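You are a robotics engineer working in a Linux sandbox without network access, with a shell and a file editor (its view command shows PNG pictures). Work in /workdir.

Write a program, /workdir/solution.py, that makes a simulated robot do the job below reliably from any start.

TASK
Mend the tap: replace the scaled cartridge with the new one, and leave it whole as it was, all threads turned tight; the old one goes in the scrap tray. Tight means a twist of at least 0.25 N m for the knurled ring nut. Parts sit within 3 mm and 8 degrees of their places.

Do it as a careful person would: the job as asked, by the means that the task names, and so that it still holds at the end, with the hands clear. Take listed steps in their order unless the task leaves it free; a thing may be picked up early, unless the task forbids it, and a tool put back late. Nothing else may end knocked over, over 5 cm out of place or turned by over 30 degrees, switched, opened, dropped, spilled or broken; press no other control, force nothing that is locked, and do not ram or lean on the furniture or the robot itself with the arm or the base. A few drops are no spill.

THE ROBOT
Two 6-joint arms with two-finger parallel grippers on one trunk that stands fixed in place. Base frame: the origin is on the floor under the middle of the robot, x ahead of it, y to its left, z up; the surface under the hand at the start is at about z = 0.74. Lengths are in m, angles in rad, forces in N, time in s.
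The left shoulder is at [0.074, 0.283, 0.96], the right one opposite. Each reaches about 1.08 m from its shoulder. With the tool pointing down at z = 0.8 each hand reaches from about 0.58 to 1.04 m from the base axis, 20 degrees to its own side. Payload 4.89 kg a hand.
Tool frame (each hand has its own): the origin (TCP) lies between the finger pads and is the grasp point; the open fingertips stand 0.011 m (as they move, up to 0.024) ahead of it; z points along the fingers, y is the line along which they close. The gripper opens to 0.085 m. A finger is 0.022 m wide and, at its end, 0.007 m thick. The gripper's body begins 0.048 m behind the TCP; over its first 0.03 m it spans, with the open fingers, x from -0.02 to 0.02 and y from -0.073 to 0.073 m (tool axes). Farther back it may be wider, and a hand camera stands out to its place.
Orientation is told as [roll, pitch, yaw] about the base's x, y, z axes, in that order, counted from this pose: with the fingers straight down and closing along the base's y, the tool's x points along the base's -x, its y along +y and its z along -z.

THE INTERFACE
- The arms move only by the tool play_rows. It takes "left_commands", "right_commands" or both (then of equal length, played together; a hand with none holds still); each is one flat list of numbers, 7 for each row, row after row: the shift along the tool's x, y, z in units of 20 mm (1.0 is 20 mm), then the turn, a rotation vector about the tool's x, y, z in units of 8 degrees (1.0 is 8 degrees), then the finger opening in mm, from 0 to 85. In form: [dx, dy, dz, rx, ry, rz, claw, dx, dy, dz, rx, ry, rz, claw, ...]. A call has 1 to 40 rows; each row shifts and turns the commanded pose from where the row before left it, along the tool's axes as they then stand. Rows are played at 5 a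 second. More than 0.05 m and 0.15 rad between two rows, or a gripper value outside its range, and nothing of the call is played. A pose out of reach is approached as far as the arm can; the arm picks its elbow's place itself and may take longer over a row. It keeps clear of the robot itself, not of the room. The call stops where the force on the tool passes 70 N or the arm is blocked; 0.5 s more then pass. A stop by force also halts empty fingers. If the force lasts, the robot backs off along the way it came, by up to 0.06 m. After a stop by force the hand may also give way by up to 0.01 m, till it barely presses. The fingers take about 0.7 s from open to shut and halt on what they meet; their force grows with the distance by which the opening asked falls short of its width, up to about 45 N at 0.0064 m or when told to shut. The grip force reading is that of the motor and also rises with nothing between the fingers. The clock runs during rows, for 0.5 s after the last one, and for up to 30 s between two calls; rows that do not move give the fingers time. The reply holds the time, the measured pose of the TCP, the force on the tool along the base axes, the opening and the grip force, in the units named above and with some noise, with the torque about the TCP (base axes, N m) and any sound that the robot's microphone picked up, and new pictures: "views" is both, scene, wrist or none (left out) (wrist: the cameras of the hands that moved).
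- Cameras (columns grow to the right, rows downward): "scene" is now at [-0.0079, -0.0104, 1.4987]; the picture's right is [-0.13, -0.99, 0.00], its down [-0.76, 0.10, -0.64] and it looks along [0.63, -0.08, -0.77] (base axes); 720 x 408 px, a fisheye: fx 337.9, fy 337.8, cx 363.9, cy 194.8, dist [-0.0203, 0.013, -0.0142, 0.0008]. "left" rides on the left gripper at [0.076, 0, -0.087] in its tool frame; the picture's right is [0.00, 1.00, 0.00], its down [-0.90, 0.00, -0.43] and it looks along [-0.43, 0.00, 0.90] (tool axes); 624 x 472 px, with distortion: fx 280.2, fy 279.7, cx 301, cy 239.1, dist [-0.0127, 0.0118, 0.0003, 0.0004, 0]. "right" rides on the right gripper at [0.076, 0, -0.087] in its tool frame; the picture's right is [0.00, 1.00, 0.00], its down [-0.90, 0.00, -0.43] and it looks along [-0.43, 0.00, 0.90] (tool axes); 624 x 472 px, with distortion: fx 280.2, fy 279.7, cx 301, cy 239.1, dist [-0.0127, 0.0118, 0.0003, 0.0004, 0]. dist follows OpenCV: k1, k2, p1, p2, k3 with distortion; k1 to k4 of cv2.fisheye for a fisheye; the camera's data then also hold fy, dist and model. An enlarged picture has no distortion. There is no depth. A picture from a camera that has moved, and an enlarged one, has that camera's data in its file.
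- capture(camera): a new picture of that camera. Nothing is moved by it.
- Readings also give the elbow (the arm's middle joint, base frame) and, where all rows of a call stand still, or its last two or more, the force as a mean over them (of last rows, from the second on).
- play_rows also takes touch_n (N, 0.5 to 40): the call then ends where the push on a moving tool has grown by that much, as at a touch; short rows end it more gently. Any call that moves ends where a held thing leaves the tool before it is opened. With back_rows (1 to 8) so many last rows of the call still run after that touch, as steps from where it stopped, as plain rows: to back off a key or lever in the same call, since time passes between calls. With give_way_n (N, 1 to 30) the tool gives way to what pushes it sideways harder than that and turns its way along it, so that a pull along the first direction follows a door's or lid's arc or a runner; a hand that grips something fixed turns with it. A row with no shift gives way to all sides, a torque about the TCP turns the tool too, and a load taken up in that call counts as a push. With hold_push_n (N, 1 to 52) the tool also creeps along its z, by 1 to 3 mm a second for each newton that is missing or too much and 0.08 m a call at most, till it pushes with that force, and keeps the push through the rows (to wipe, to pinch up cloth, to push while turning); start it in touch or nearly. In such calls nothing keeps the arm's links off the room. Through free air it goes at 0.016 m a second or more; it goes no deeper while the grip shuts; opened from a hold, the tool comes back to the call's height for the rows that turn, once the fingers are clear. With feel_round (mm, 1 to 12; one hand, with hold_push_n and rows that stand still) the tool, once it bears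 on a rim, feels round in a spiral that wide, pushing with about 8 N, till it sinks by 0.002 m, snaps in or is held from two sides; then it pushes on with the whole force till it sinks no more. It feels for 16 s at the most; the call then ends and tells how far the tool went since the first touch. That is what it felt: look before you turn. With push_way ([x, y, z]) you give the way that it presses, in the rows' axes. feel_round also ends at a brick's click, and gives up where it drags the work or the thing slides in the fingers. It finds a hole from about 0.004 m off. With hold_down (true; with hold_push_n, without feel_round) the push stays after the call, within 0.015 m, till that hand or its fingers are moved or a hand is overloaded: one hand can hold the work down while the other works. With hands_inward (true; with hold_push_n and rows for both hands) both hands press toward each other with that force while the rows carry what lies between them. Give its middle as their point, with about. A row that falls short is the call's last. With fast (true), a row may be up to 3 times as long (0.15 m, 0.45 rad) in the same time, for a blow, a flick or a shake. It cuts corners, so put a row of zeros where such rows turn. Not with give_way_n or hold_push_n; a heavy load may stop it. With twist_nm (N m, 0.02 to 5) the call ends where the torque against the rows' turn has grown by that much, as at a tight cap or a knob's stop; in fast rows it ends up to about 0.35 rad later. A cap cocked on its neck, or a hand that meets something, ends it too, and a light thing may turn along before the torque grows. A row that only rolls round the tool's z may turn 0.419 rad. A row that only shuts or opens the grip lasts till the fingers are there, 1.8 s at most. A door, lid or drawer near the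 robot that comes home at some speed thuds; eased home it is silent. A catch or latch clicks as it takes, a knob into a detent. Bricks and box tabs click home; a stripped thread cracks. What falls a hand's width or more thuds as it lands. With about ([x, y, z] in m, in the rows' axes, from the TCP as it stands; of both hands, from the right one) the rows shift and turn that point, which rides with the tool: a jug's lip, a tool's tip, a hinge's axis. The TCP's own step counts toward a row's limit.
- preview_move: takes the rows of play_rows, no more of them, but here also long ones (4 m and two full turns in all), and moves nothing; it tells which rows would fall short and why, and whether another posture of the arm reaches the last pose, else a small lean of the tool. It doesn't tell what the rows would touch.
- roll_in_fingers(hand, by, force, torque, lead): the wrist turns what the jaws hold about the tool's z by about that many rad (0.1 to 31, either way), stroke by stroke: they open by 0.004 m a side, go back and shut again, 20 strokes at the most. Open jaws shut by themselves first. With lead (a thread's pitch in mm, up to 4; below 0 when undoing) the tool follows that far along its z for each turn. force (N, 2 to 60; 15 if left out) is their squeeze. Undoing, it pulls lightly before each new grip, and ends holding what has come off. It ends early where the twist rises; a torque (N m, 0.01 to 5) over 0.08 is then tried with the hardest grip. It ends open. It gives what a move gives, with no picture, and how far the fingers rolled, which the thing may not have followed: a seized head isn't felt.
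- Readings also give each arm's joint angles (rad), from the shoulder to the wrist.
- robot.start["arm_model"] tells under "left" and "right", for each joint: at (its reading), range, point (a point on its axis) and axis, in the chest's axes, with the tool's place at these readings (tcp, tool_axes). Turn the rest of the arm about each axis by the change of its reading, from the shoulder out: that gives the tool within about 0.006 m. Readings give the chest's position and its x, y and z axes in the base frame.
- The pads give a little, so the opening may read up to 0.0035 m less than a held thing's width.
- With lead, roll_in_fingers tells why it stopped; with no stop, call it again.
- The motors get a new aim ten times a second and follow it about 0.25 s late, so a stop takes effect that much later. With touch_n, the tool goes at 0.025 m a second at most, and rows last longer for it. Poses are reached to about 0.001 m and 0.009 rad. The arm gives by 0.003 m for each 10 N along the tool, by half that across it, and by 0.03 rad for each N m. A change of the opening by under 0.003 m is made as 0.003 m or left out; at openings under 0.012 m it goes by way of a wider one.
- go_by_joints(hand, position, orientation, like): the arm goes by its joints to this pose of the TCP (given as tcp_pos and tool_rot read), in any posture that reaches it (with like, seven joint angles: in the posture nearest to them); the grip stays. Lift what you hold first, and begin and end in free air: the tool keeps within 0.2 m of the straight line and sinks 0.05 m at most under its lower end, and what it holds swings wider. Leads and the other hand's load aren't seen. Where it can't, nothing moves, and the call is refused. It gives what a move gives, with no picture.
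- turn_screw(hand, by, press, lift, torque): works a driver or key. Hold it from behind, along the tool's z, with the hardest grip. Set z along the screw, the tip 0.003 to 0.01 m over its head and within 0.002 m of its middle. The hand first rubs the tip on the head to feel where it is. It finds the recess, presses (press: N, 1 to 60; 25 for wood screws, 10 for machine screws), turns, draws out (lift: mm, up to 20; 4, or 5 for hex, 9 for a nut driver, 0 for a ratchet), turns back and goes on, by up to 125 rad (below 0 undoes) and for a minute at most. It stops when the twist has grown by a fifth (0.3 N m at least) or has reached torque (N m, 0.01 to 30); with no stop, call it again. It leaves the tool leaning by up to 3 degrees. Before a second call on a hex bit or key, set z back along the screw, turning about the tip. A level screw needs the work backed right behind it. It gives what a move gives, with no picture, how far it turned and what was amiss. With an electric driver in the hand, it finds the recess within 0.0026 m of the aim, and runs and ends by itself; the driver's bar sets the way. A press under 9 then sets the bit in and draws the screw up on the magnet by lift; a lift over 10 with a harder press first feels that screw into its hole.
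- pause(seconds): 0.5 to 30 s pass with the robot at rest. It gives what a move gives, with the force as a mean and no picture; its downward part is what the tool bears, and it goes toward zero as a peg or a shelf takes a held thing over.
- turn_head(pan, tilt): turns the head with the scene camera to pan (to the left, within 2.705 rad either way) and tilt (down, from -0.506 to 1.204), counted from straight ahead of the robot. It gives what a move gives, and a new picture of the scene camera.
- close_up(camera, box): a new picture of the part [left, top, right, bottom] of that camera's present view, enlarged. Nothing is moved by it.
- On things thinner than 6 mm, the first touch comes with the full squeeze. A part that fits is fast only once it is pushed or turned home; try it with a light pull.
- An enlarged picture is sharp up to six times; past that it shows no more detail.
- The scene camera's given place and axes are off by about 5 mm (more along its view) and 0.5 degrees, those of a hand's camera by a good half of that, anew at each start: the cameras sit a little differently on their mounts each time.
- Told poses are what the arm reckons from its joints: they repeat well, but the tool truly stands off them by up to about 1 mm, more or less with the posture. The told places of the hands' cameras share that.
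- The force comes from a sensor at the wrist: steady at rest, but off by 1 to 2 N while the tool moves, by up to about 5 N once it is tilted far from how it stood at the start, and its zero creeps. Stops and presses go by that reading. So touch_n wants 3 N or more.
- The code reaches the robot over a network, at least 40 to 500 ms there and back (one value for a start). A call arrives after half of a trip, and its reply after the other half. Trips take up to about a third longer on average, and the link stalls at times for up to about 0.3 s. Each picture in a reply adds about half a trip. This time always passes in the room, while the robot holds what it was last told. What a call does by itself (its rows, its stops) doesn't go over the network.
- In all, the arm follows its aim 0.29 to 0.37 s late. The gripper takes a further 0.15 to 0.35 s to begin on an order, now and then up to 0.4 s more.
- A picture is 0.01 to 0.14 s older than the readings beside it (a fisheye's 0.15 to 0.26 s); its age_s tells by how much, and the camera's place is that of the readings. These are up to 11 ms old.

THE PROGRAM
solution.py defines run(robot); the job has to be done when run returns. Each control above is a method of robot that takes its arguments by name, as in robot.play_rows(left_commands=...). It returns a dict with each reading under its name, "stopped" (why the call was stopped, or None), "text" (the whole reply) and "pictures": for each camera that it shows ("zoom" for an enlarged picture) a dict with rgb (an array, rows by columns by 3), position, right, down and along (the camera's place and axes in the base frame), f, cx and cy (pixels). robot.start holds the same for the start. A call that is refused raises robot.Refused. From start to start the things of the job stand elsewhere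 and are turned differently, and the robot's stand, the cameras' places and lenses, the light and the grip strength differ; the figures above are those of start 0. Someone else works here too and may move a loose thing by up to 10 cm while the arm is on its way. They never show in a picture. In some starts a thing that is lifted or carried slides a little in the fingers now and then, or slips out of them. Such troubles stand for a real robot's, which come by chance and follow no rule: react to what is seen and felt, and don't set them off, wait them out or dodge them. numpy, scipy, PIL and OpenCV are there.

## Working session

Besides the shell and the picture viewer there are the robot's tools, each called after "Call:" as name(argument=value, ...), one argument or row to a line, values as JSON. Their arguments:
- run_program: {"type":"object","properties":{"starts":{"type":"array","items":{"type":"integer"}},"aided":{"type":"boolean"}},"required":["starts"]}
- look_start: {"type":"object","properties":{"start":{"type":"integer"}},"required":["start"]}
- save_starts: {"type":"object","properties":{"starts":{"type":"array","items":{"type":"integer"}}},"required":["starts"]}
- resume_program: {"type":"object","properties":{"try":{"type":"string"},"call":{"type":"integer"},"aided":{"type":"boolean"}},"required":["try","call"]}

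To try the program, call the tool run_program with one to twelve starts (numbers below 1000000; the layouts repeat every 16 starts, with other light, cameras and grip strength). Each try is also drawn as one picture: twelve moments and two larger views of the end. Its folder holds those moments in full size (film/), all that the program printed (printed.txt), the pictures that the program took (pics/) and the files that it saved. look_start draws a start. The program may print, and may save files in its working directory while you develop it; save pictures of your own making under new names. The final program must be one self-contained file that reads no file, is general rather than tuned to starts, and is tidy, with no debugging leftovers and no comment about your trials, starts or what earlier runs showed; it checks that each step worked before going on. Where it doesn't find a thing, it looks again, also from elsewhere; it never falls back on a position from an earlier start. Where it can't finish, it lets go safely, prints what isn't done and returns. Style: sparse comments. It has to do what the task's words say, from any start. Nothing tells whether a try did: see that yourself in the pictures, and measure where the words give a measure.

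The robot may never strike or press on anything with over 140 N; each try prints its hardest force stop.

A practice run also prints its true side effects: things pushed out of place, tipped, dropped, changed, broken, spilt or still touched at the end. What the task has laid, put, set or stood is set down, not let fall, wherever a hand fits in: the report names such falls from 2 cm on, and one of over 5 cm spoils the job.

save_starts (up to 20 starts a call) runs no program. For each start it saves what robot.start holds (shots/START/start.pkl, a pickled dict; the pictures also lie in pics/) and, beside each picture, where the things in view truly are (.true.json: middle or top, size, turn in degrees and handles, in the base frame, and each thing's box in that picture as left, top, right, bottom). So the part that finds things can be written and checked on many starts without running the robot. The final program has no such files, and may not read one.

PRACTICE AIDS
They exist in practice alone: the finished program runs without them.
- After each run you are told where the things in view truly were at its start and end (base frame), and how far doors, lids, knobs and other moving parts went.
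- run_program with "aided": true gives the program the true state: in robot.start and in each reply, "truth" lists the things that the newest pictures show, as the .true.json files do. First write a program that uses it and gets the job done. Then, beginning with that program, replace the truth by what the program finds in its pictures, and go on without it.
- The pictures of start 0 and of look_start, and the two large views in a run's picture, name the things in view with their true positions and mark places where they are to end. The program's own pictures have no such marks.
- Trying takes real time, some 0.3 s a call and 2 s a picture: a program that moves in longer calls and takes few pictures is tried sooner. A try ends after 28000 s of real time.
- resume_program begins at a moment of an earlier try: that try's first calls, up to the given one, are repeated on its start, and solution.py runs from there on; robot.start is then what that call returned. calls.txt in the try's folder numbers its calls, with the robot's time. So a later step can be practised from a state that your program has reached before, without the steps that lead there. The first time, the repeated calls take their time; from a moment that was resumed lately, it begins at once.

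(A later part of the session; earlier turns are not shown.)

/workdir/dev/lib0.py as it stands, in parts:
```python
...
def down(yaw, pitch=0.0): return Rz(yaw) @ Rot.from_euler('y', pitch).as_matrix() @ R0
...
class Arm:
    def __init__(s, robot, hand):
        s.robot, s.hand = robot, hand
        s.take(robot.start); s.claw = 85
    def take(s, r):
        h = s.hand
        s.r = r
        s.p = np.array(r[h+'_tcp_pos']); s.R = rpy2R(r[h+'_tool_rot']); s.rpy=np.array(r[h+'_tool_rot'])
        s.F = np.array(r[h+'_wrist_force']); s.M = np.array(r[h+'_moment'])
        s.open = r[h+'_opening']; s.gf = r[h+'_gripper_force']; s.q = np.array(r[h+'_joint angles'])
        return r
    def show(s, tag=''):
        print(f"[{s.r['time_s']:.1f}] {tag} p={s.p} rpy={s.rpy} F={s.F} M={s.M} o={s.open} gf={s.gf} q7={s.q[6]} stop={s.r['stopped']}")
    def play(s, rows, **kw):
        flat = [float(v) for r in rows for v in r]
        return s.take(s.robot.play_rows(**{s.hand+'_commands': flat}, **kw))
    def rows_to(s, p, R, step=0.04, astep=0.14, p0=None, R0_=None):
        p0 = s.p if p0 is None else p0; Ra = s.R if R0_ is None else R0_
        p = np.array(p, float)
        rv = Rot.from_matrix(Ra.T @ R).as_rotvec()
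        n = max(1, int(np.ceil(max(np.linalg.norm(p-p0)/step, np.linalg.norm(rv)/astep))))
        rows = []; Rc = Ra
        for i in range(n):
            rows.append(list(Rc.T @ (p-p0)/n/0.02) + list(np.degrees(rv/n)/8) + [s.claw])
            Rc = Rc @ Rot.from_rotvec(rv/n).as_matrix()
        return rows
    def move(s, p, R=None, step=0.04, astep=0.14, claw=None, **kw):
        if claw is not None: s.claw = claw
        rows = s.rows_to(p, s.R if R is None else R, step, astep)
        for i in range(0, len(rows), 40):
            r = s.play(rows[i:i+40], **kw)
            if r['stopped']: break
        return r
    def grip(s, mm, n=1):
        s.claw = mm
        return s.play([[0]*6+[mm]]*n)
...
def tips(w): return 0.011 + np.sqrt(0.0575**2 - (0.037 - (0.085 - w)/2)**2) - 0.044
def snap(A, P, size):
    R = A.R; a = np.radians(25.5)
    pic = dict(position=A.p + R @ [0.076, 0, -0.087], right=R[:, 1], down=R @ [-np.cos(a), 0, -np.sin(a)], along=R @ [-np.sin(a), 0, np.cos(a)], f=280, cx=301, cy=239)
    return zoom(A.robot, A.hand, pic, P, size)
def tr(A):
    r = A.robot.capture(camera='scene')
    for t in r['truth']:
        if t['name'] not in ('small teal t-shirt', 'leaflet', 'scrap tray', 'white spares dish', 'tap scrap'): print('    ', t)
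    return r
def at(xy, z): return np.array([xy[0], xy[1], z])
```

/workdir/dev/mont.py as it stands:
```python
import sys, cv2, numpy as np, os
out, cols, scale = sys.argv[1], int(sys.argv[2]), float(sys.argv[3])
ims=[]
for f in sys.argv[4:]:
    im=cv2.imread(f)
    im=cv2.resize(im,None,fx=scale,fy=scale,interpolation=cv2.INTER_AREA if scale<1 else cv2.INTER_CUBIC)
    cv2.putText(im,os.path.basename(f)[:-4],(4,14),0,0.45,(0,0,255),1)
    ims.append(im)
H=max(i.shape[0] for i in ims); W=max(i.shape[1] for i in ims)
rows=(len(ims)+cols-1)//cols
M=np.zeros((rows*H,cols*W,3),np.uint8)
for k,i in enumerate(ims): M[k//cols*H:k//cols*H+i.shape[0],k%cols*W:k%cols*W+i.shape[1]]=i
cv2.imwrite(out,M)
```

```bash
cd /workdir; P=runs/004_start0; head -12 $P/printed.txt; python3 dev/mont.py tmp/m.png 2 1 $(ls $P/pics/*.png | grep -v 000_ | grep -v scene)
```

```text
[2.6]  p=[0.7735 0.0643 1.0988] rpy=[0.002 0.    0.457] F=[ 0.9 -0.8  0.1] M=[0.1  0.12 0.01] o=0.0853 gf=0.0 q7=0.75 stop=None
[4.1]  p=[0.7727 0.0663 0.9605] rpy=[0.    0.001 0.45 ] F=[0.  0.5 1.1] M=[-0.07  0.01  0.01] o=0.0853 gf=0.3 q7=0.742 stop=None
[6.0]  p=[0.7734 0.0639 0.9137] rpy=[0.    0.001 0.45 ] F=[-0.4 -0.6  0.8] M=[ 0.08 -0.06  0.02] o=0.0652 gf=0.1 q7=0.744 stop=None
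[8.1] gripped p=[0.7732 0.0646 0.9136] rpy=[0.002 0.001 0.452] F=[ 0.4 -0.4  0.9] M=[0.1  0.05 0.02] o=0.0475 gf=45.4 q7=0.745 stop=None
[9.4] pull p=[0.7732 0.0646 0.9136] rpy=[0.002 0.001 0.452] F=[ 0.3 -0.9 -4. ] M=[ 0.13 -0.02  0.01] o=0.0475 gf=44.9 q7=0.745 stop=None
[10.5] pull p=[0.7732 0.0646 0.9136] rpy=[0.002 0.001 0.452] F=[ -0.1  -0.8 -10.1] M=[ 0.1  -0.01  0.02] o=0.0475 gf=44.4 q7=0.745 stop=None
[11.6] pull p=[0.7733 0.0647 0.9137] rpy=[0.002 0.001 0.452] F=[ -0.6  -0.4 -16.3] M=[ 0.05 -0.02  0.02] o=0.0475 gf=44.6 q7=0.745 stop=None
[12.8] pull p=[0.7743 0.0643 0.9253] rpy=[-0.005 -0.003  0.452] F=[-1.1 -0.8  2.8] M=[-0.01  0.02  0.  ] o=0.0475 gf=45.0 q7=0.745 stop=None
[13.9] pull p=[0.7738 0.0645 0.9249] rpy=[-0.003 -0.002  0.454] F=[-0.9  0.2  2.9] M=[ 0.03 -0.02  0.01] o=0.0475 gf=44.8 q7=0.747 stop=None
[15.0] pull p=[0.7737 0.0645 0.925 ] rpy=[-0.003 -0.002  0.452] F=[-0.2 -0.2 -0.8] M=[0.03 0.   0.01] o=0.0475 gf=44.9 q7=0.745 stop=None
[16.1] pull p=[0.7736 0.0644 0.9272] rpy=[-0.003 -0.002  0.452] F=[ 0.1  0.  -0.9] M=[0.   0.04 0.  ] o=0.0475 gf=44.8 q7=0.745 stop=None
[17.2] pull p=[0.7736 0.0643 0.9293] rpy=[-0.003 -0.002  0.452] F=[-0.2 -0.4 -0.9] M=[ 0.06  0.   -0.02] o=0.0475 gf=44.5 q7=0.745 stop=None
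```

View /workdir/tmp/m.png

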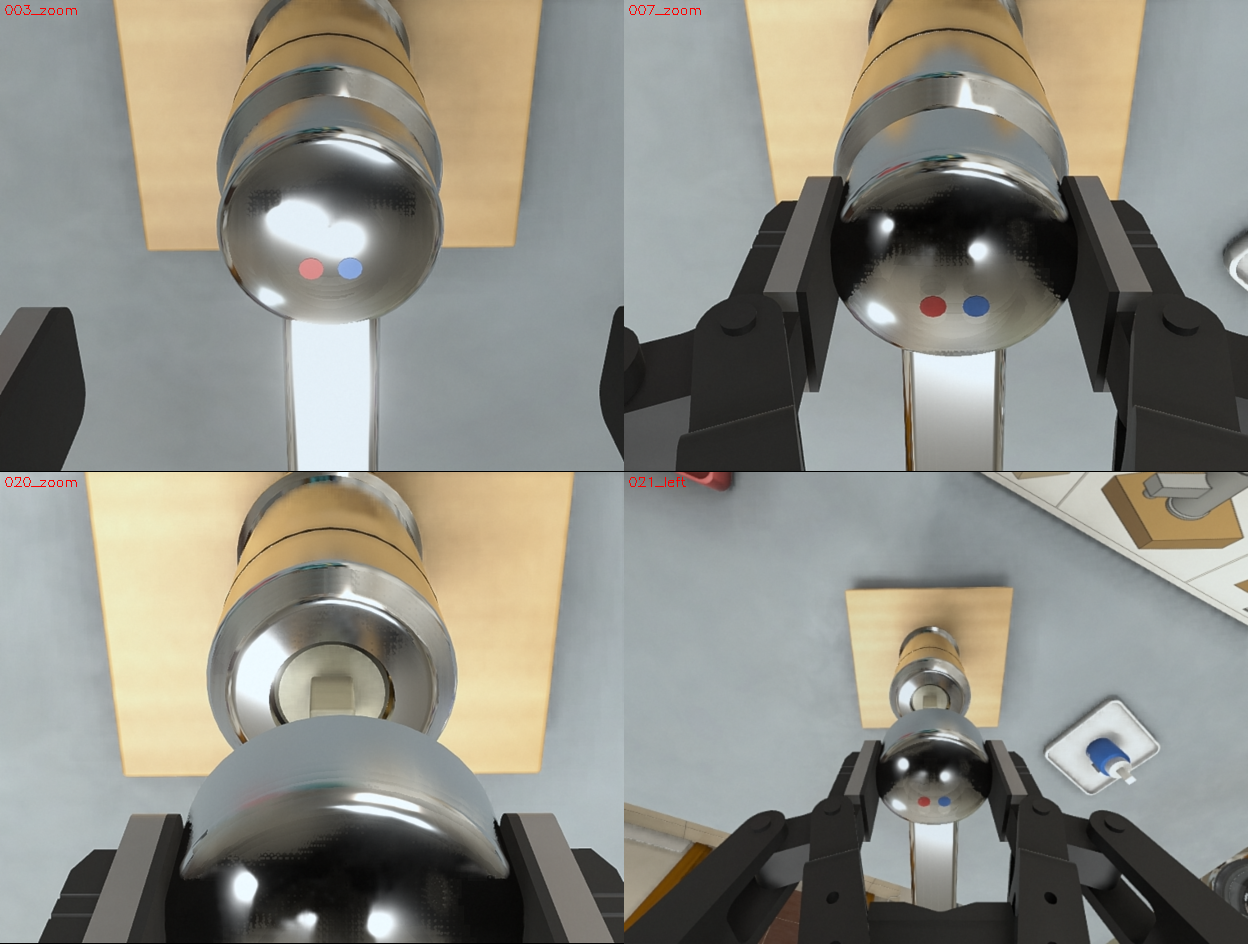

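```bash
cd /workdir; python3 - <<'EOF'
s=open('dev/lib0.py').read()
s=s.replace("s.take(robot.start); s.claw = 85","s.take(robot.start if hand+'_tcp_pos' in robot.start else robot.pause(seconds=0.5)); s.claw = 0 if s.gf > 10 else min(85, s.open*1000); s.sync()\n    def sync(s): s.pc, s.Rc = s.p.copy(), s.R.copy()")
s=s.replace("        return s.take(s.robot.play_rows(**{s.hand+'_commands': flat}, **kw))","""        r = s.take(s.robot.play_rows(**{s.hand+'_commands': flat}, **kw))
        for row in rows:
            s.pc = s.pc + s.Rc @ np.array(row[:3])*0.02; s.Rc = s.Rc @ Rot.from_rotvec(np.radians(np.array(row[3:6])*8)).as_matrix()
        if r['stopped'] or 'hold_push_n' in kw or 'give_way_n' in kw: s.sync()
        return r
    def roll(s, **kw):
        r = s.take(s.robot.roll_in_fingers(hand=s.hand, **kw)); s.sync(); s.claw = 0 if s.gf > 10 else min(85, s.open*1000); s.show('roll'); return r""")
s=s.replace("p0 = s.p if p0 is None else p0; Ra = s.R if","p0 = s.pc if p0 is None else p0; Ra = s.Rc if").replace("s.rows_to(p, s.R if R","s.rows_to(p, s.Rc if R")
s=s.replace("""p={s.p} rpy""","""p={s.p} d={np.round((s.p-s.pc)*1000,1)} rpy""").replace("""stop={s.r['stopped']}")""","""stop={s.r['stopped']}", {k: v for k, v in s.r.items() if not k.startswith(('left_', 'right_', 'chest', 'head', 'left joints', 'right joints')) and k not in ('text', 'stopped', 'time_s', 'pictures', 'truth', 'arm_model')} or '')""")
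s=s.replace("r = A.robot.capture(camera='scene')","r = A.robot.capture(camera=A.hand)")
open('dev/lib0.py','w').write(s)
EOF
cat dev/lib0.py > solution.py; cat >> solution.py <<'EOF'
def run(robot):
    L = Arm(robot, 'left')
    ax = np.array([0.773, 0.065]); yaw = np.radians(26); D = down(yaw)
    L.move(at(ax, 1.1), D); L.show()
    L.move(at(ax, 0.96), D); L.show()
    z = 0.892 + tips(0.048)
    L.move(at(ax, z), D, step=0.01, claw=65); L.show()
    L.grip(0); L.show('gripped')
    L.move(at(ax, z+0.02), D, step=0.002); L.show()
    L.move(at(ax, 0.97), D, step=0.01); L.show()
    P = [0.95, 0.27]
    L.move(at(P, 0.97)); L.move(at(P, z-0.15+0.015), step=0.03); L.show()
    L.move(at(P, z-0.15-0.01), step=0.002, touch_n=4); L.show('down')
    L.grip(70); L.show()
    L.move(at(P, 0.86)); L.show(); tr(L); snap(L, at(P, 0.75), 0.12)
    L.move(at(P, 0.96)); L.move(at(ax, 0.96)); L.show(); tr(L); snap(L, at(ax, 0.89), 0.1)
    z = 0.857 + tips(0.055)
    L.move(at(ax, z), step=0.01); L.grip(0); L.show('dome')
    for i in range(8):
        L.play([[0, 0, -0.05, 0, 0, 0, 0]]*2); L.show('pull')
        if L.F[2] < -40: return
    L.move(at(ax, 0.95), step=0.01); L.show(); tr(L); snap(L, at(ax, 0.87), 0.1)
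    P = [0.93, 0.38]
    L.move(at(P, 0.95)); L.move(at(P, z-0.112+0.015), step=0.03); L.show()
    L.move(at(P, z-0.112-0.01), step=0.002, touch_n=4); L.show('down')
    L.grip(75); L.show()
    L.move(at(P, 0.86)); L.show(); tr(L); snap(L, at(P, 0.75), 0.12)
    L.move(at(P, 0.96)); L.move(at(ax, 0.95)); L.show(); tr(L); snap(L, at(ax, 0.87), 0.1)
EOF
```

```text
(no output)
```

Call:
run_program(
  starts=[0],
  aided=true,
)

```text
start 0: the program ran to its end; ended at 56 s after 41 calls; force stops 0; side effects: none; picture: runs/005_start0/film.png
truly, at the start (base frame, m): mixer tap middle [0.794, 0.075, 0.802], turned 116.0 degrees; new cartridge middle [0.794, 0.323, 0.776], turned 74.0 degrees; chrome dome middle [0.773, 0.065, 0.871], turned 116.0 degrees; tap lever middle [0.802, 0.079, 0.906], turned 116.0 degrees; tap scrap top [0.671, -0.234, 0.744], turned 95.0 degrees; small teal t-shirt middle [0.497, -0.121, 0.777], its own corners (two of the hem, then the upper outer ends) [[0.427, -0.122, 0.742], [0.481, -0.123, 0.741], [0.524, -0.216, 0.741], [0.437, -0.04, 0.745]], the middle of its top edge [0.588, -0.128, 0.741], 20% lying open; leaflet middle [0.511, 0.208, 0.873], turned 92.0 degrees; scrap tray middle [0.671, -0.234, 0.754], turned 95.0 degrees; white spares dish middle [0.793, 0.323, 0.746], turned 74.0 degrees
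truly, at the end (base frame, m): mixer tap middle [0.793, 0.075, 0.802], turned 116.0 degrees; new cartridge middle [0.794, 0.323, 0.776], turned 74.0 degrees; knurled ring nut middle [0.773, 0.065, 0.867], turned 116.0 degrees; chrome dome middle [0.929, 0.38, 0.759], turned 116.0 degrees; tap lever middle [0.961, 0.266, 0.756], turned 116.0 degrees; scaled cartridge middle [0.774, 0.066, 0.872], turned 116.0 degrees; tap scrap top [0.671, -0.234, 0.744], turned 95.0 degrees; small teal t-shirt middle [0.497, -0.121, 0.777], its own corners (two of the hem, then the upper outer ends) [[0.427, -0.122, 0.742], [0.481, -0.123, 0.741], [0.524, -0.216, 0.741], [0.437, -0.04, 0.745]], the middle of its top edge [0.588, -0.128, 0.741], 20% lying open; leaflet middle [0.513, 0.208, 0.873], turned 91.0 degrees; white spares dish middle [0.793, 0.323, 0.746], turned 74.0 degrees; scrap tray middle [0.671, -0.234, 0.754], turned 95.0 degrees
row's line, as far along as the tool got"}
[50.7]  p=[0.9293 0.3803 0.7655] d=[0.  0.  0.1] rpy=[-0.009 -0.011  0.459] F=[-0.1 -0.1  0.8] M=[ 0.01 -0.01  0.01] o=0.0752 gf=0.0 q7=0.347 stop=None {'hardest press of base, trunk or arm so far': '39 N', 'stops so far': 1}
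[52.0]  p=[0.9299 0.3804 0.8599] d=[-0.1  0.4 -0.1] rpy=[-0.009 -0.011  0.459] F=[ 0.6  0.1 -0.5] M=[-0.02  0.08 -0.01] o=0.0752 gf=0.1 q7=0.349 stop=None {'hardest press of base, trunk or arm so far': '39 N', 'stops so far': 1}
     {'name': 'mixer tap', 'centre': [0.793, 0.075, 0.802], 'size': [0.16, 0.176, 0.125], 'yaw': 116.0, 'tilt': 0, 'foot_top_z': [0.74, 0.865]}
     {'name': 'new cartridge', 'centre': [0.794, 0.323, 0.776], 'size': [0.035, 0.038, 0.064], 'yaw': 74.0, 'tilt': 0, 'foot_top_z': [0.744, 0.808]}
     {'name': 'knurled ring nut', 'centre': [0.773, 0.065, 0.867], 'size': [0.048, 0.048, 0.025], 'yaw': 116.0, 'tilt': 0, 'foot_top_z': [0.855, 0.88]}
     {'name': 'chrome dome', 'centre': [0.929, 0.38, 0.759], 'size': [0.055, 0.055, 0.037], 'yaw': 116.0, 'tilt': 0, 'foot_top_z': [0.74, 0.777]}
     {'name': 'tap lever', 'centre': [0.961, 0.266, 0.756], 'size': [0.048, 0.111, 0.032], 'yaw': 116.0, 'tilt': 0, 'foot_top_z': [0.74, 0.772]}
     {'name': 'scaled cartridge', 'centre': [0.774, 0.066, 0.872], 'size': [0.035, 0.038, 0.064], 'yaw': 116.0, 'tilt': 0, 'foot_top_z': [0.84, 0.904]}
[56.1]  p=[0.7734 0.0653 0.9499] d=[ 0.4  0.3 -0.1] rpy=[-0.007 -0.012  0.459] F=[0.4 0.3 0.5] M=[-0.04  0.08 -0.01] o=0.0752 gf=0.1 q7=0.752 stop=None {'hardest press of base, trunk or arm so far': '39 N', 'stops so far': 1}
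     {'name': 'mixer tap', 'centre': [0.793, 0.075, 0.802], 'size': [0.16, 0.176, 0.125], 'yaw': 116.0, 'tilt': 0, 'foot_top_z': [0.74, 0.865]}
     {'name': 'new cartridge', 'centre': [0.794, 0.323, 0.776], 'size': [0.035, 0.038, 0.064], 'yaw': 74.0, 'tilt': 0, 'foot_top_z': [0.744, 0.808]}
     {'name': 'knurled ring nut', 'centre': [0.773, 0.065, 0.867], 'size': [0.048, 0.048, 0.025], 'yaw': 116.0, 'tilt': 0, 'foot_top_z': [0.855, 0.88]}
     {'name': 'chrome dome', 'centre': [0.929, 0.38, 0.759], 'size': [0.055, 0.055, 0.037], 'yaw': 116.0, 'tilt': 0, 'foot_top_z': [0.74, 0.777]}
     {'name': 'tap lever', 'centre': [0.961, 0.266, 0.756], 'size': [0.048, 0.111, 0.032], 'yaw': 116.0, 'tilt': 0, 'foot_top_z': [0.74, 0.772]}
     {'name': 'scaled cartridge', 'centre': [0.774, 0.066, 0.872], 'size': [0.035, 0.038, 0.064], 'yaw': 116.0, 'tilt': 0, 'foot_top_z': [0.84, 0.904]}
```

```bash
cd /workdir; P=runs/005_start0; grep -v "{'name'" $P/printed.txt | sed "s/'hardest press of base, trunk or arm so far'/ARM/" | cut -c1-420; python3 dev/mont.py tmp/m.png 2 1 $(ls $P/pics/*zoom.png | sed -n '1p;2p;4p;5p')
```

```text
[2.6]  p=[0.7735 0.0643 1.0988] d=[ 0.5 -0.7 -1.2] rpy=[0.002 0.    0.457] F=[ 0.9 -0.8  0.1] M=[0.1  0.12 0.01] o=0.0853 gf=0.0 q7=0.75 stop=None 
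[4.1]  p=[0.7728 0.0653 0.9594] d=[-0.2  0.3 -0.6] rpy=[-0.002  0.     0.459] F=[0.1 0.5 1.2] M=[-0.08  0.01  0.01] o=0.0853 gf=0.3 q7=0.75 stop=None 
[5.8]  p=[0.7735 0.0651 0.9131] d=[ 0.5  0.1 -0.3] rpy=[-0.002  0.     0.459] F=[-0.3 -0.5  0.7] M=[ 0.07 -0.04  0.01] o=0.0652 gf=0.0 q7=0.75 stop=None 
[8.0] gripped p=[0.7737 0.065  0.9134] d=[ 0.7 -0.  -0. ] rpy=[-0.004  0.     0.459] F=[ 0.2 -3.3  0.9] M=[ 0.08 -0.01  0.03] o=0.0475 gf=44.5 q7=0.75 stop=None 
[10.9]  p=[0.7727 0.0654 0.9324] d=[-0.3  0.4 -1. ] rpy=[-0.004  0.     0.459] F=[ 0.1 -0.5 -1. ] M=[ 0.08  0.02 -0.01] o=0.0475 gf=44.9 q7=0.75 stop=None {'heard': 'pop'}
[12.4]  p=[0.7729 0.0652 0.9692] d=[-0.1  0.2 -0.8] rpy=[-0.004  0.     0.459] F=[ 0.  -0.3 -0.8] M=[ 0.02  0.02 -0.01] o=0.0475 gf=44.2 q7=0.75 stop=None 
[16.7]  p=[0.9331 0.2517 0.7767] d=[-16.9 -18.3  -1.7] rpy=[-0.004  0.     0.457] F=[-0.7 -0.3 -0.3] M=[ 0.03 -0.08  0.02] o=0.0475 gf=44.3 q7=0.496 stop=None 
[19.4] down p=[0.933  0.2516 0.7626] d=[0. 0. 0.] rpy=[-0.004  0.     0.457] F=[ 0.1 -0.4  1.5] M=[ 0.04 -0.01  0.  ] o=0.0475 gf=44.7 q7=0.496 stop=stopped in row 10 (left hand): the force on the tool changed by as much as was asked; the commanded pose now lies on the row's line, as far along as the tool got {'stopped in row 10 (left hand)': "the force on the tool changed by as much as was asked; the commanded pose 
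[20.9]  p=[0.933  0.2516 0.7627] d=[0.  0.  0.1] rpy=[-0.004  0.     0.457] F=[0.1 0.  1.1] M=[0.01 0.02 0.01] o=0.0706 gf=0.1 q7=0.497 stop=None 
[22.2]  p=[0.9494 0.2695 0.8606] d=[-0.6 -0.5  0.6] rpy=[-0.004  0.     0.459] F=[-0.6  0.  -0.5] M=[ 0.   -0.09 -0.03] o=0.0706 gf=0.0 q7=0.476 stop=None 
[26.0]  p=[0.7732 0.0653 0.9606] d=[0.2 0.3 0.6] rpy=[-0.009 -0.012  0.459] F=[ 0.3 -0.1  0.4] M=[ 0.02  0.04 -0.01] o=0.0706 gf=0.1 q7=0.752 stop=None {ARM: '39 N', 'stops so far': 1}
[30.9] dome p=[0.7731 0.0654 0.8775] d=[0.1 0.4 0.4] rpy=[-0.007 -0.011  0.459] F=[1.  0.2 1.1] M=[0.04 0.13 0.  ] o=0.0551 gf=43.8 q7=0.75 stop=None {ARM: '39 N', 'stops so far': 1}
[32.0] pull p=[0.7731 0.0654 0.8775] d=[ 0.1  0.4 -1.6] rpy=[-0.005 -0.01   0.457] F=[ 1.2 -0.3 -4.2] M=[0.06 0.11 0.  ] o=0.0551 gf=44.2 q7=0.75 stop=None {ARM: '39 N', 'stops so far': 1}
[33.1] pull p=[0.7731 0.0654 0.8776] d=[ 0.1  0.4 -3.5] rpy=[-0.005 -0.01   0.457] F=[  1.1  -0.4 -10.1] M=[ 0.06  0.13 -0.02] o=0.0551 gf=43.4 q7=0.75 stop=None {ARM: '39 N', 'stops so far': 1}
[34.2] pull p=[0.7733 0.0653 0.8842] d=[0.4 0.3 1.1] rpy=[-0.01  -0.011  0.459] F=[0.3 0.  0.2] M=[ 0.01  0.05 -0.01] o=0.0551 gf=43.7 q7=0.75 stop=None {'heard': 'pop', ARM: '39 N', 'stops so far': 1}
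[35.4] pull p=[0.7731 0.0654 0.885 ] d=[ 0.2  0.4 -0.1] rpy=[-0.009 -0.011  0.459] F=[0.2 0.3 0.6] M=[-0.04  0.03 -0.01] o=0.0551 gf=44.0 q7=0.75 stop=None {ARM: '39 N', 'stops so far': 1}
[36.5] pull p=[0.773  0.0654 0.8872] d=[0.1 0.4 0.1] rpy=[-0.009 -0.011  0.459] F=[ 0.  -0.2  0.4] M=[ 0.03  0.   -0.01] o=0.0551 gf=44.2 q7=0.75 stop=None {ARM: '39 N', 'stops so far': 1}
[37.6] pull p=[0.7732 0.0652 0.8894] d=[0.3 0.2 0.3] rpy=[-0.009 -0.011  0.459] F=[0.6 0.1 0. ] M=[ 0.    0.09 -0.02] o=0.0551 gf=43.8 q7=0.75 stop=None {ARM: '39 N', 'stops so far': 1}
[38.7] pull p=[0.7732 0.0655 0.8913] d=[0.4 0.5 0.2] rpy=[-0.009 -0.011  0.459] F=[ 0.9  0.1 -0.4] M=[-0.01  0.13 -0.02] o=0.0551 gf=44.7 q7=0.75 stop=None {ARM: '39 N', 'stops so far': 1}
[39.8] pull p=[0.773  0.0653 0.8933] d=[0.2 0.2 0.2] rpy=[-0.009 -0.011  0.459] F=[ 0.5  0.1 -0.6] M=[-0.02  0.07 -0.01] o=0.0551 gf=44.1 q7=0.75 stop=None {ARM: '39 N', 'stops so far': 1}
[41.8]  p=[0.7728 0.0653 0.9505] d=[-0.2  0.3  0.5] rpy=[-0.009 -0.011  0.459] F=[ 0.6  0.3 -0.3] M=[-0.04  0.1   0.  ] o=0.0551 gf=43.9 q7=0.752 stop=None {ARM: '39 N', 'stops so far': 1}
[46.4]  p=[0.9293 0.3804 0.7805] d=[-0.7  0.4  0.4] rpy=[-0.009 -0.011  0.459] F=[ 0.2 -0.7  0.1] M=[0.1  0.04 0.01] o=0.0551 gf=43.8 q7=0.347 stop=None {ARM: '39 N', 'stops so far': 1}
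[49.2] down p=[0.9293 0.3803 0.7654] d=[0. 0. 0.] rpy=[-0.009 -0.011  0.459] F=[-0.1 -0.2  1.6] M=[ 0.02 -0.01  0.  ] o=0.0551 gf=43.7 q7=0.347 stop=stopped in row 11 (left hand): the force on the tool changed by as much as was asked; the commanded pose now lies on the row's line, as far along as the tool got {ARM: '39 N', 'stops so far': 1, 'stopped in row 11 (left hand)': "the force on the tool changed by as much a
[50.7]  p=[0.9293 0.3803 0.7655] d=[0.  0.  0.1] rpy=[-0.009 -0.011  0.459] F=[-0.1 -0.1  0.8] M=[ 0.01 -0.01  0.01] o=0.0752 gf=0.0 q7=0.347 stop=None {ARM: '39 N', 'stops so far': 1}
[52.0]  p=[0.9299 0.3804 0.8599] d=[-0.1  0.4 -0.1] rpy=[-0.009 -0.011  0.459] F=[ 0.6  0.1 -0.5] M=[-0.02  0.08 -0.01] o=0.0752 gf=0.1 q7=0.349 stop=None {ARM: '39 N', 'stops so far': 1}
[56.1]  p=[0.7734 0.0653 0.9499] d=[ 0.4  0.3 -0.1] rpy=[-0.007 -0.012  0.459] F=[0.4 0.3 0.5] M=[-0.04  0.08 -0.01] o=0.0752 gf=0.1 q7=0.752 stop=None {ARM: '39 N', 'stops so far': 1}
```

View /workdir/tmp/m.png

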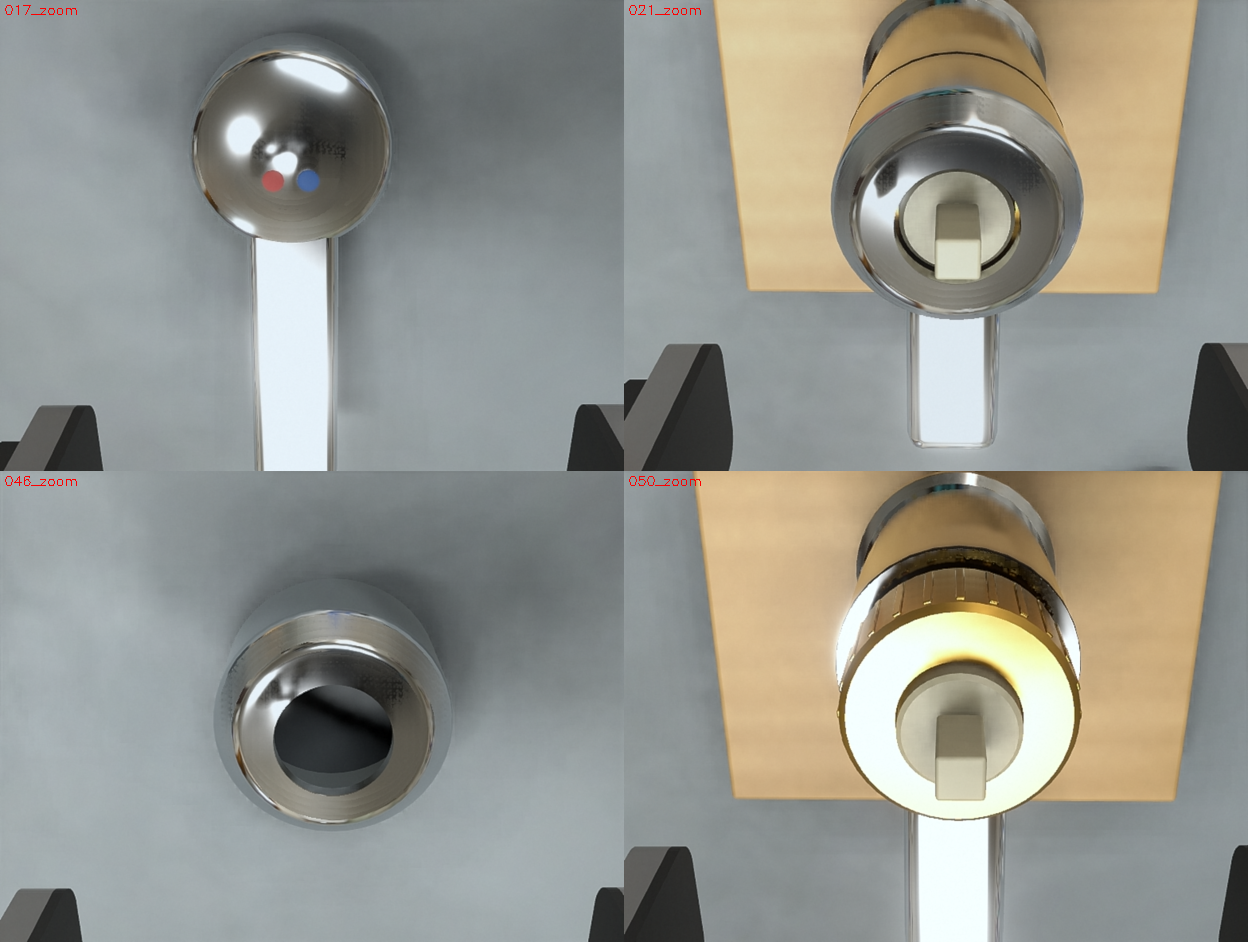

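View /workdir/runs/005_start0/film.png

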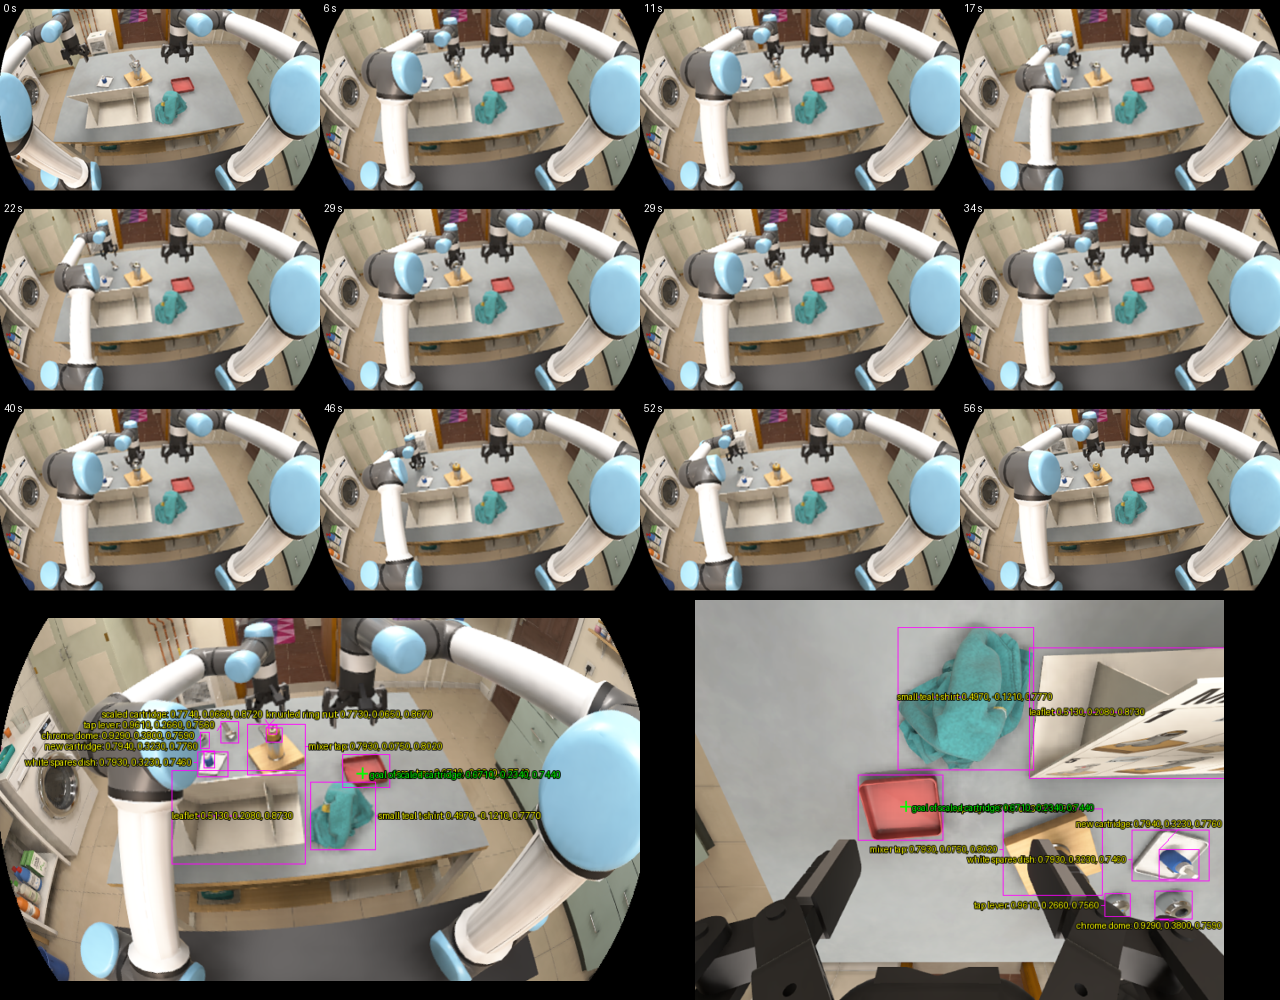

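```bash
cd /workdir; sed -i "s/'left joints', 'right joints'))/'left joints', 'right joints', 'hardest', 'stops so', 'stopped in'))/; s/stop={s.r\['stopped'\]}/stop={str(s.r['stopped'])[:90]}/" dev/lib0.py
cat dev/lib0.py > solution.py; cat >> solution.py <<'EOF'
def run(robot):
    L = Arm(robot, 'left')
    ax = np.array([0.773, 0.0654]); yaw = np.radians(26); D = down(yaw)
    z = 0.858 + tips(0.048)
    L.move(at(ax, z), D, step=0.01, claw=62); L.show()
    L.grip(0); L.show('nut')
    for i in range(7):
        L.play([[0, 0, -0.05, 0, 0, 0, 0]]*2); L.show('pull')
        if L.F[2] < -40: break
    tr(L)
    L.move(at(ax, z), D, step=0.002); L.show()
    for i in range(6):
        L.play([[0, 0, 0, 0, 0, -0.1, 0]]*1); L.show('turn')
    for i in range(4):
        L.play([[0, 0, 0, 0, 0, -0.5, 0]]*4); L.show('turn')
    tr(L)
    for i in range(8):
        r = L.roll(by=-6.28, force=30, lead=-1.5); tr(L)
        if L.gf > 10: break
    print(r['text'])
    snap(L, at(ax, 0.87), 0.1)
EOF
```

```text
(no output)
```

Call:
resume_program(
  try="005_start0",
  call=41,
  aided=true,
)

```text
start 0: the program ran to its end; ended at 367 s after 39 calls; force stops 0; side effects: tap nut is still touched; picture: runs/006_start0/film.png
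truly, at the start (base frame, m): mixer tap middle [0.794, 0.075, 0.802], turned 116.0 degrees; new cartridge middle [0.794, 0.323, 0.776], turned 74.0 degrees; chrome dome middle [0.773, 0.065, 0.871], turned 116.0 degrees; tap lever middle [0.802, 0.079, 0.906], turned 116.0 degrees; tap scrap top [0.671, -0.234, 0.744], turned 95.0 degrees; small teal t-shirt middle [0.497, -0.121, 0.777], its own corners (two of the hem, then the upper outer ends) [[0.427, -0.122, 0.742], [0.481, -0.123, 0.741], [0.524, -0.216, 0.741], [0.437, -0.04, 0.745]], the middle of its top edge [0.588, -0.128, 0.741], 20% lying open; leaflet middle [0.511, 0.208, 0.873], turned 92.0 degrees; scrap tray middle [0.671, -0.234, 0.754], turned 95.0 degrees; white spares dish middle [0.793, 0.323, 0.746], turned 74.0 degrees
truly, at the end (base frame, m): mixer tap middle [0.736, 0.094, 0.802], turned -111.0 degrees; new cartridge middle [0.794, 0.323, 0.776], turned 74.0 degrees; knurled ring nut middle [0.757, 0.085, 0.873], turned 49.0 degrees; chrome dome middle [0.929, 0.38, 0.759], turned 116.0 degrees; tap lever middle [0.961, 0.266, 0.756], turned 116.0 degrees; scaled cartridge middle [0.756, 0.086, 0.872], turned -111.0 degrees; tap scrap top [0.671, -0.234, 0.744], turned 95.0 degrees; small teal t-shirt middle [0.497, -0.121, 0.777], its own corners (two of the hem, then the upper outer ends) [[0.427, -0.122, 0.742], [0.481, -0.123, 0.741], [0.524, -0.216, 0.741], [0.437, -0.04, 0.745]], the middle of its top edge [0.588, -0.128, 0.741], 20% lying open; leaflet middle [0.513, 0.208, 0.873], turned 91.0 degrees; white spares dish middle [0.793, 0.323, 0.746], turned 74.0 degrees; scrap tray middle [0.671, -0.234, 0.754], turned 95.0 degrees
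0.861, 0.886]}
     {'name': 'chrome dome', 'centre': [0.929, 0.38, 0.759], 'size': [0.055, 0.055, 0.037], 'yaw': 116.0, 'tilt': 0, 'foot_top_z': [0.74, 0.777]}
     {'name': 'tap lever', 'centre': [0.961, 0.266, 0.756], 'size': [0.048, 0.111, 0.032], 'yaw': 116.0, 'tilt': 0, 'foot_top_z': [0.74, 0.772]}
     {'name': 'scaled cartridge', 'centre': [0.773, 0.066, 0.872], 'size': [0.035, 0.038, 0.064], 'yaw': -126.0, 'tilt': 1, 'foot_top_z': [0.84, 0.904]}
[366.3] roll p=[0.7765 0.0549 0.892 ] d=[0. 0. 0.] rpy=[-0.012 -0.005 -0.901] F=[ 0.2 -0.2  1.6] M=[0.02 0.03 0.01] o=0.0 gf=36.4 q7=-0.6 stop=the grip shut on nothing {'fingers rolled': -0.716, 'strokes': 2}
     {'name': 'mixer tap', 'centre': [0.736, 0.094, 0.802], 'size': [0.16, 0.176, 0.125], 'yaw': -111.0, 'tilt': 0, 'foot_top_z': [0.74, 0.865]}
     {'name': 'new cartridge', 'centre': [0.794, 0.323, 0.776], 'size': [0.035, 0.038, 0.064], 'yaw': 74.0, 'tilt': 0, 'foot_top_z': [0.744, 0.808]}
     {'name': 'knurled ring nut', 'centre': [0.757, 0.085, 0.873], 'size': [0.048, 0.048, 0.025], 'yaw': 49.0, 'tilt': 0, 'foot_top_z': [0.861, 0.886]}
     {'name': 'chrome dome', 'centre': [0.929, 0.38, 0.759], 'size': [0.055, 0.055, 0.037], 'yaw': 116.0, 'tilt': 0, 'foot_top_z': [0.74, 0.777]}
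     {'name': 'tap lever', 'centre': [0.961, 0.266, 0.756], 'size': [0.048, 0.111, 0.032], 'yaw': 116.0, 'tilt': 0, 'foot_top_z': [0.74, 0.772]}
     {'name': 'scaled cartridge', 'centre': [0.756, 0.086, 0.872], 'size': [0.035, 0.038, 0.064], 'yaw': -111.0, 'tilt': 1, 'foot_top_z': [0.84, 0.904]}
time_s: 366.3
left_tcp_pos: [0.7765, 0.0549, 0.892]
left_tool_rot: [-0.012, -0.005, -0.901]
left_wrist_force: [0.2, -0.2, 1.6]
left_mean force: [0.09, -0.23, 1.77]
left_moment: [0.02, 0.03, 0.01]
left_opening: 0.0
left_gripper_force: 36.4
left_joint angles: [0.3, 0.841, 0.0, 1.012, 1.85, 1.557, -0.6]
left_elbow: [0.3601, 0.3199, 1.243]
right_tcp_pos: [0.5403, -0.1469, 1.0724]
right_tool_rot: [0.002, 0.0, 0.0]
right_wrist_force: [0.2, -0.3, 0.7]
right_mean force: [0.2, -0.46, 0.73]
right_moment: [0.05, 0.03, 0.01]
right_opening: 0.0853
right_gripper_force: 0.0
right_joint angles: [0.271, 0.117, 0.0, 1.627, 1.745, 1.569, 0.271]
right_elbow: [0.1061, -0.3998, 1.3819]
chest position: [-0.0001, -0.0, 0.9598]
chest axes: [[1.0, 0.0, 0.0], [0.0, 1.0, 0.0], [0.0, 0.0, 1.0]]
head pan, tilt: [-0.133, 0.881]
hardest press of base, trunk or arm so far: 39 N
stops so far: 1
fingers rolled: -0.716
strokes: 2
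stopped: the grip shut on nothing
```

Call:
save_starts(
  starts=[16,17,18,19,20,21,22,23,24,25,26,27,28,29,30,31,34,50],
)

```text
shots/16: start.pkl, pics/000_scene.true.json, pics/000_right.true.json, pics/000_left.true.json
shots/17: start.pkl, pics/000_scene.true.json, pics/000_right.true.json, pics/000_left.true.json
shots/18: start.pkl, pics/000_scene.true.json, pics/000_right.true.json, pics/000_left.true.json
shots/19: start.pkl, pics/000_scene.true.json, pics/000_right.true.json, pics/000_left.true.json
shots/20: start.pkl, pics/000_scene.true.json, pics/000_right.true.json, pics/000_left.true.json
shots/21: start.pkl, pics/000_scene.true.json, pics/000_right.true.json, pics/000_left.true.json
shots/22: start.pkl, pics/000_scene.true.json, pics/000_right.true.json, pics/000_left.true.json
shots/23: start.pkl, pics/000_scene.true.json, pics/000_right.true.json, pics/000_left.true.json
shots/24: start.pkl, pics/000_scene.true.json, pics/000_right.true.json, pics/000_left.true.json
shots/25: start.pkl, pics/000_scene.true.json, pics/000_right.true.json, pics/000_left.true.json
shots/26: start.pkl, pics/000_scene.true.json, pics/000_right.true.json, pics/000_left.true.json
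shots/27: start.pkl, pics/000_scene.true.json, pics/000_right.true.json, pics/000_left.true.json
shots/28: start.pkl, pics/000_scene.true.json, pics/000_right.true.json, pics/000_left.true.json
shots/29: start.pkl, pics/000_scene.true.json, pics/000_right.true.json, pics/000_left.true.json
shots/30: start.pkl, pics/000_scene.true.json, pics/000_right.true.json, pics/000_left.true.json
shots/31: start.pkl, pics/000_scene.true.json, pics/000_right.true.json, pics/000_left.true.json
shots/34: start.pkl, pics/000_scene.true.json, pics/000_right.true.json, pics/000_left.true.json
shots/50: start.pkl, pics/000_scene.true.json, pics/000_right.true.json, pics/000_left.true.json
```

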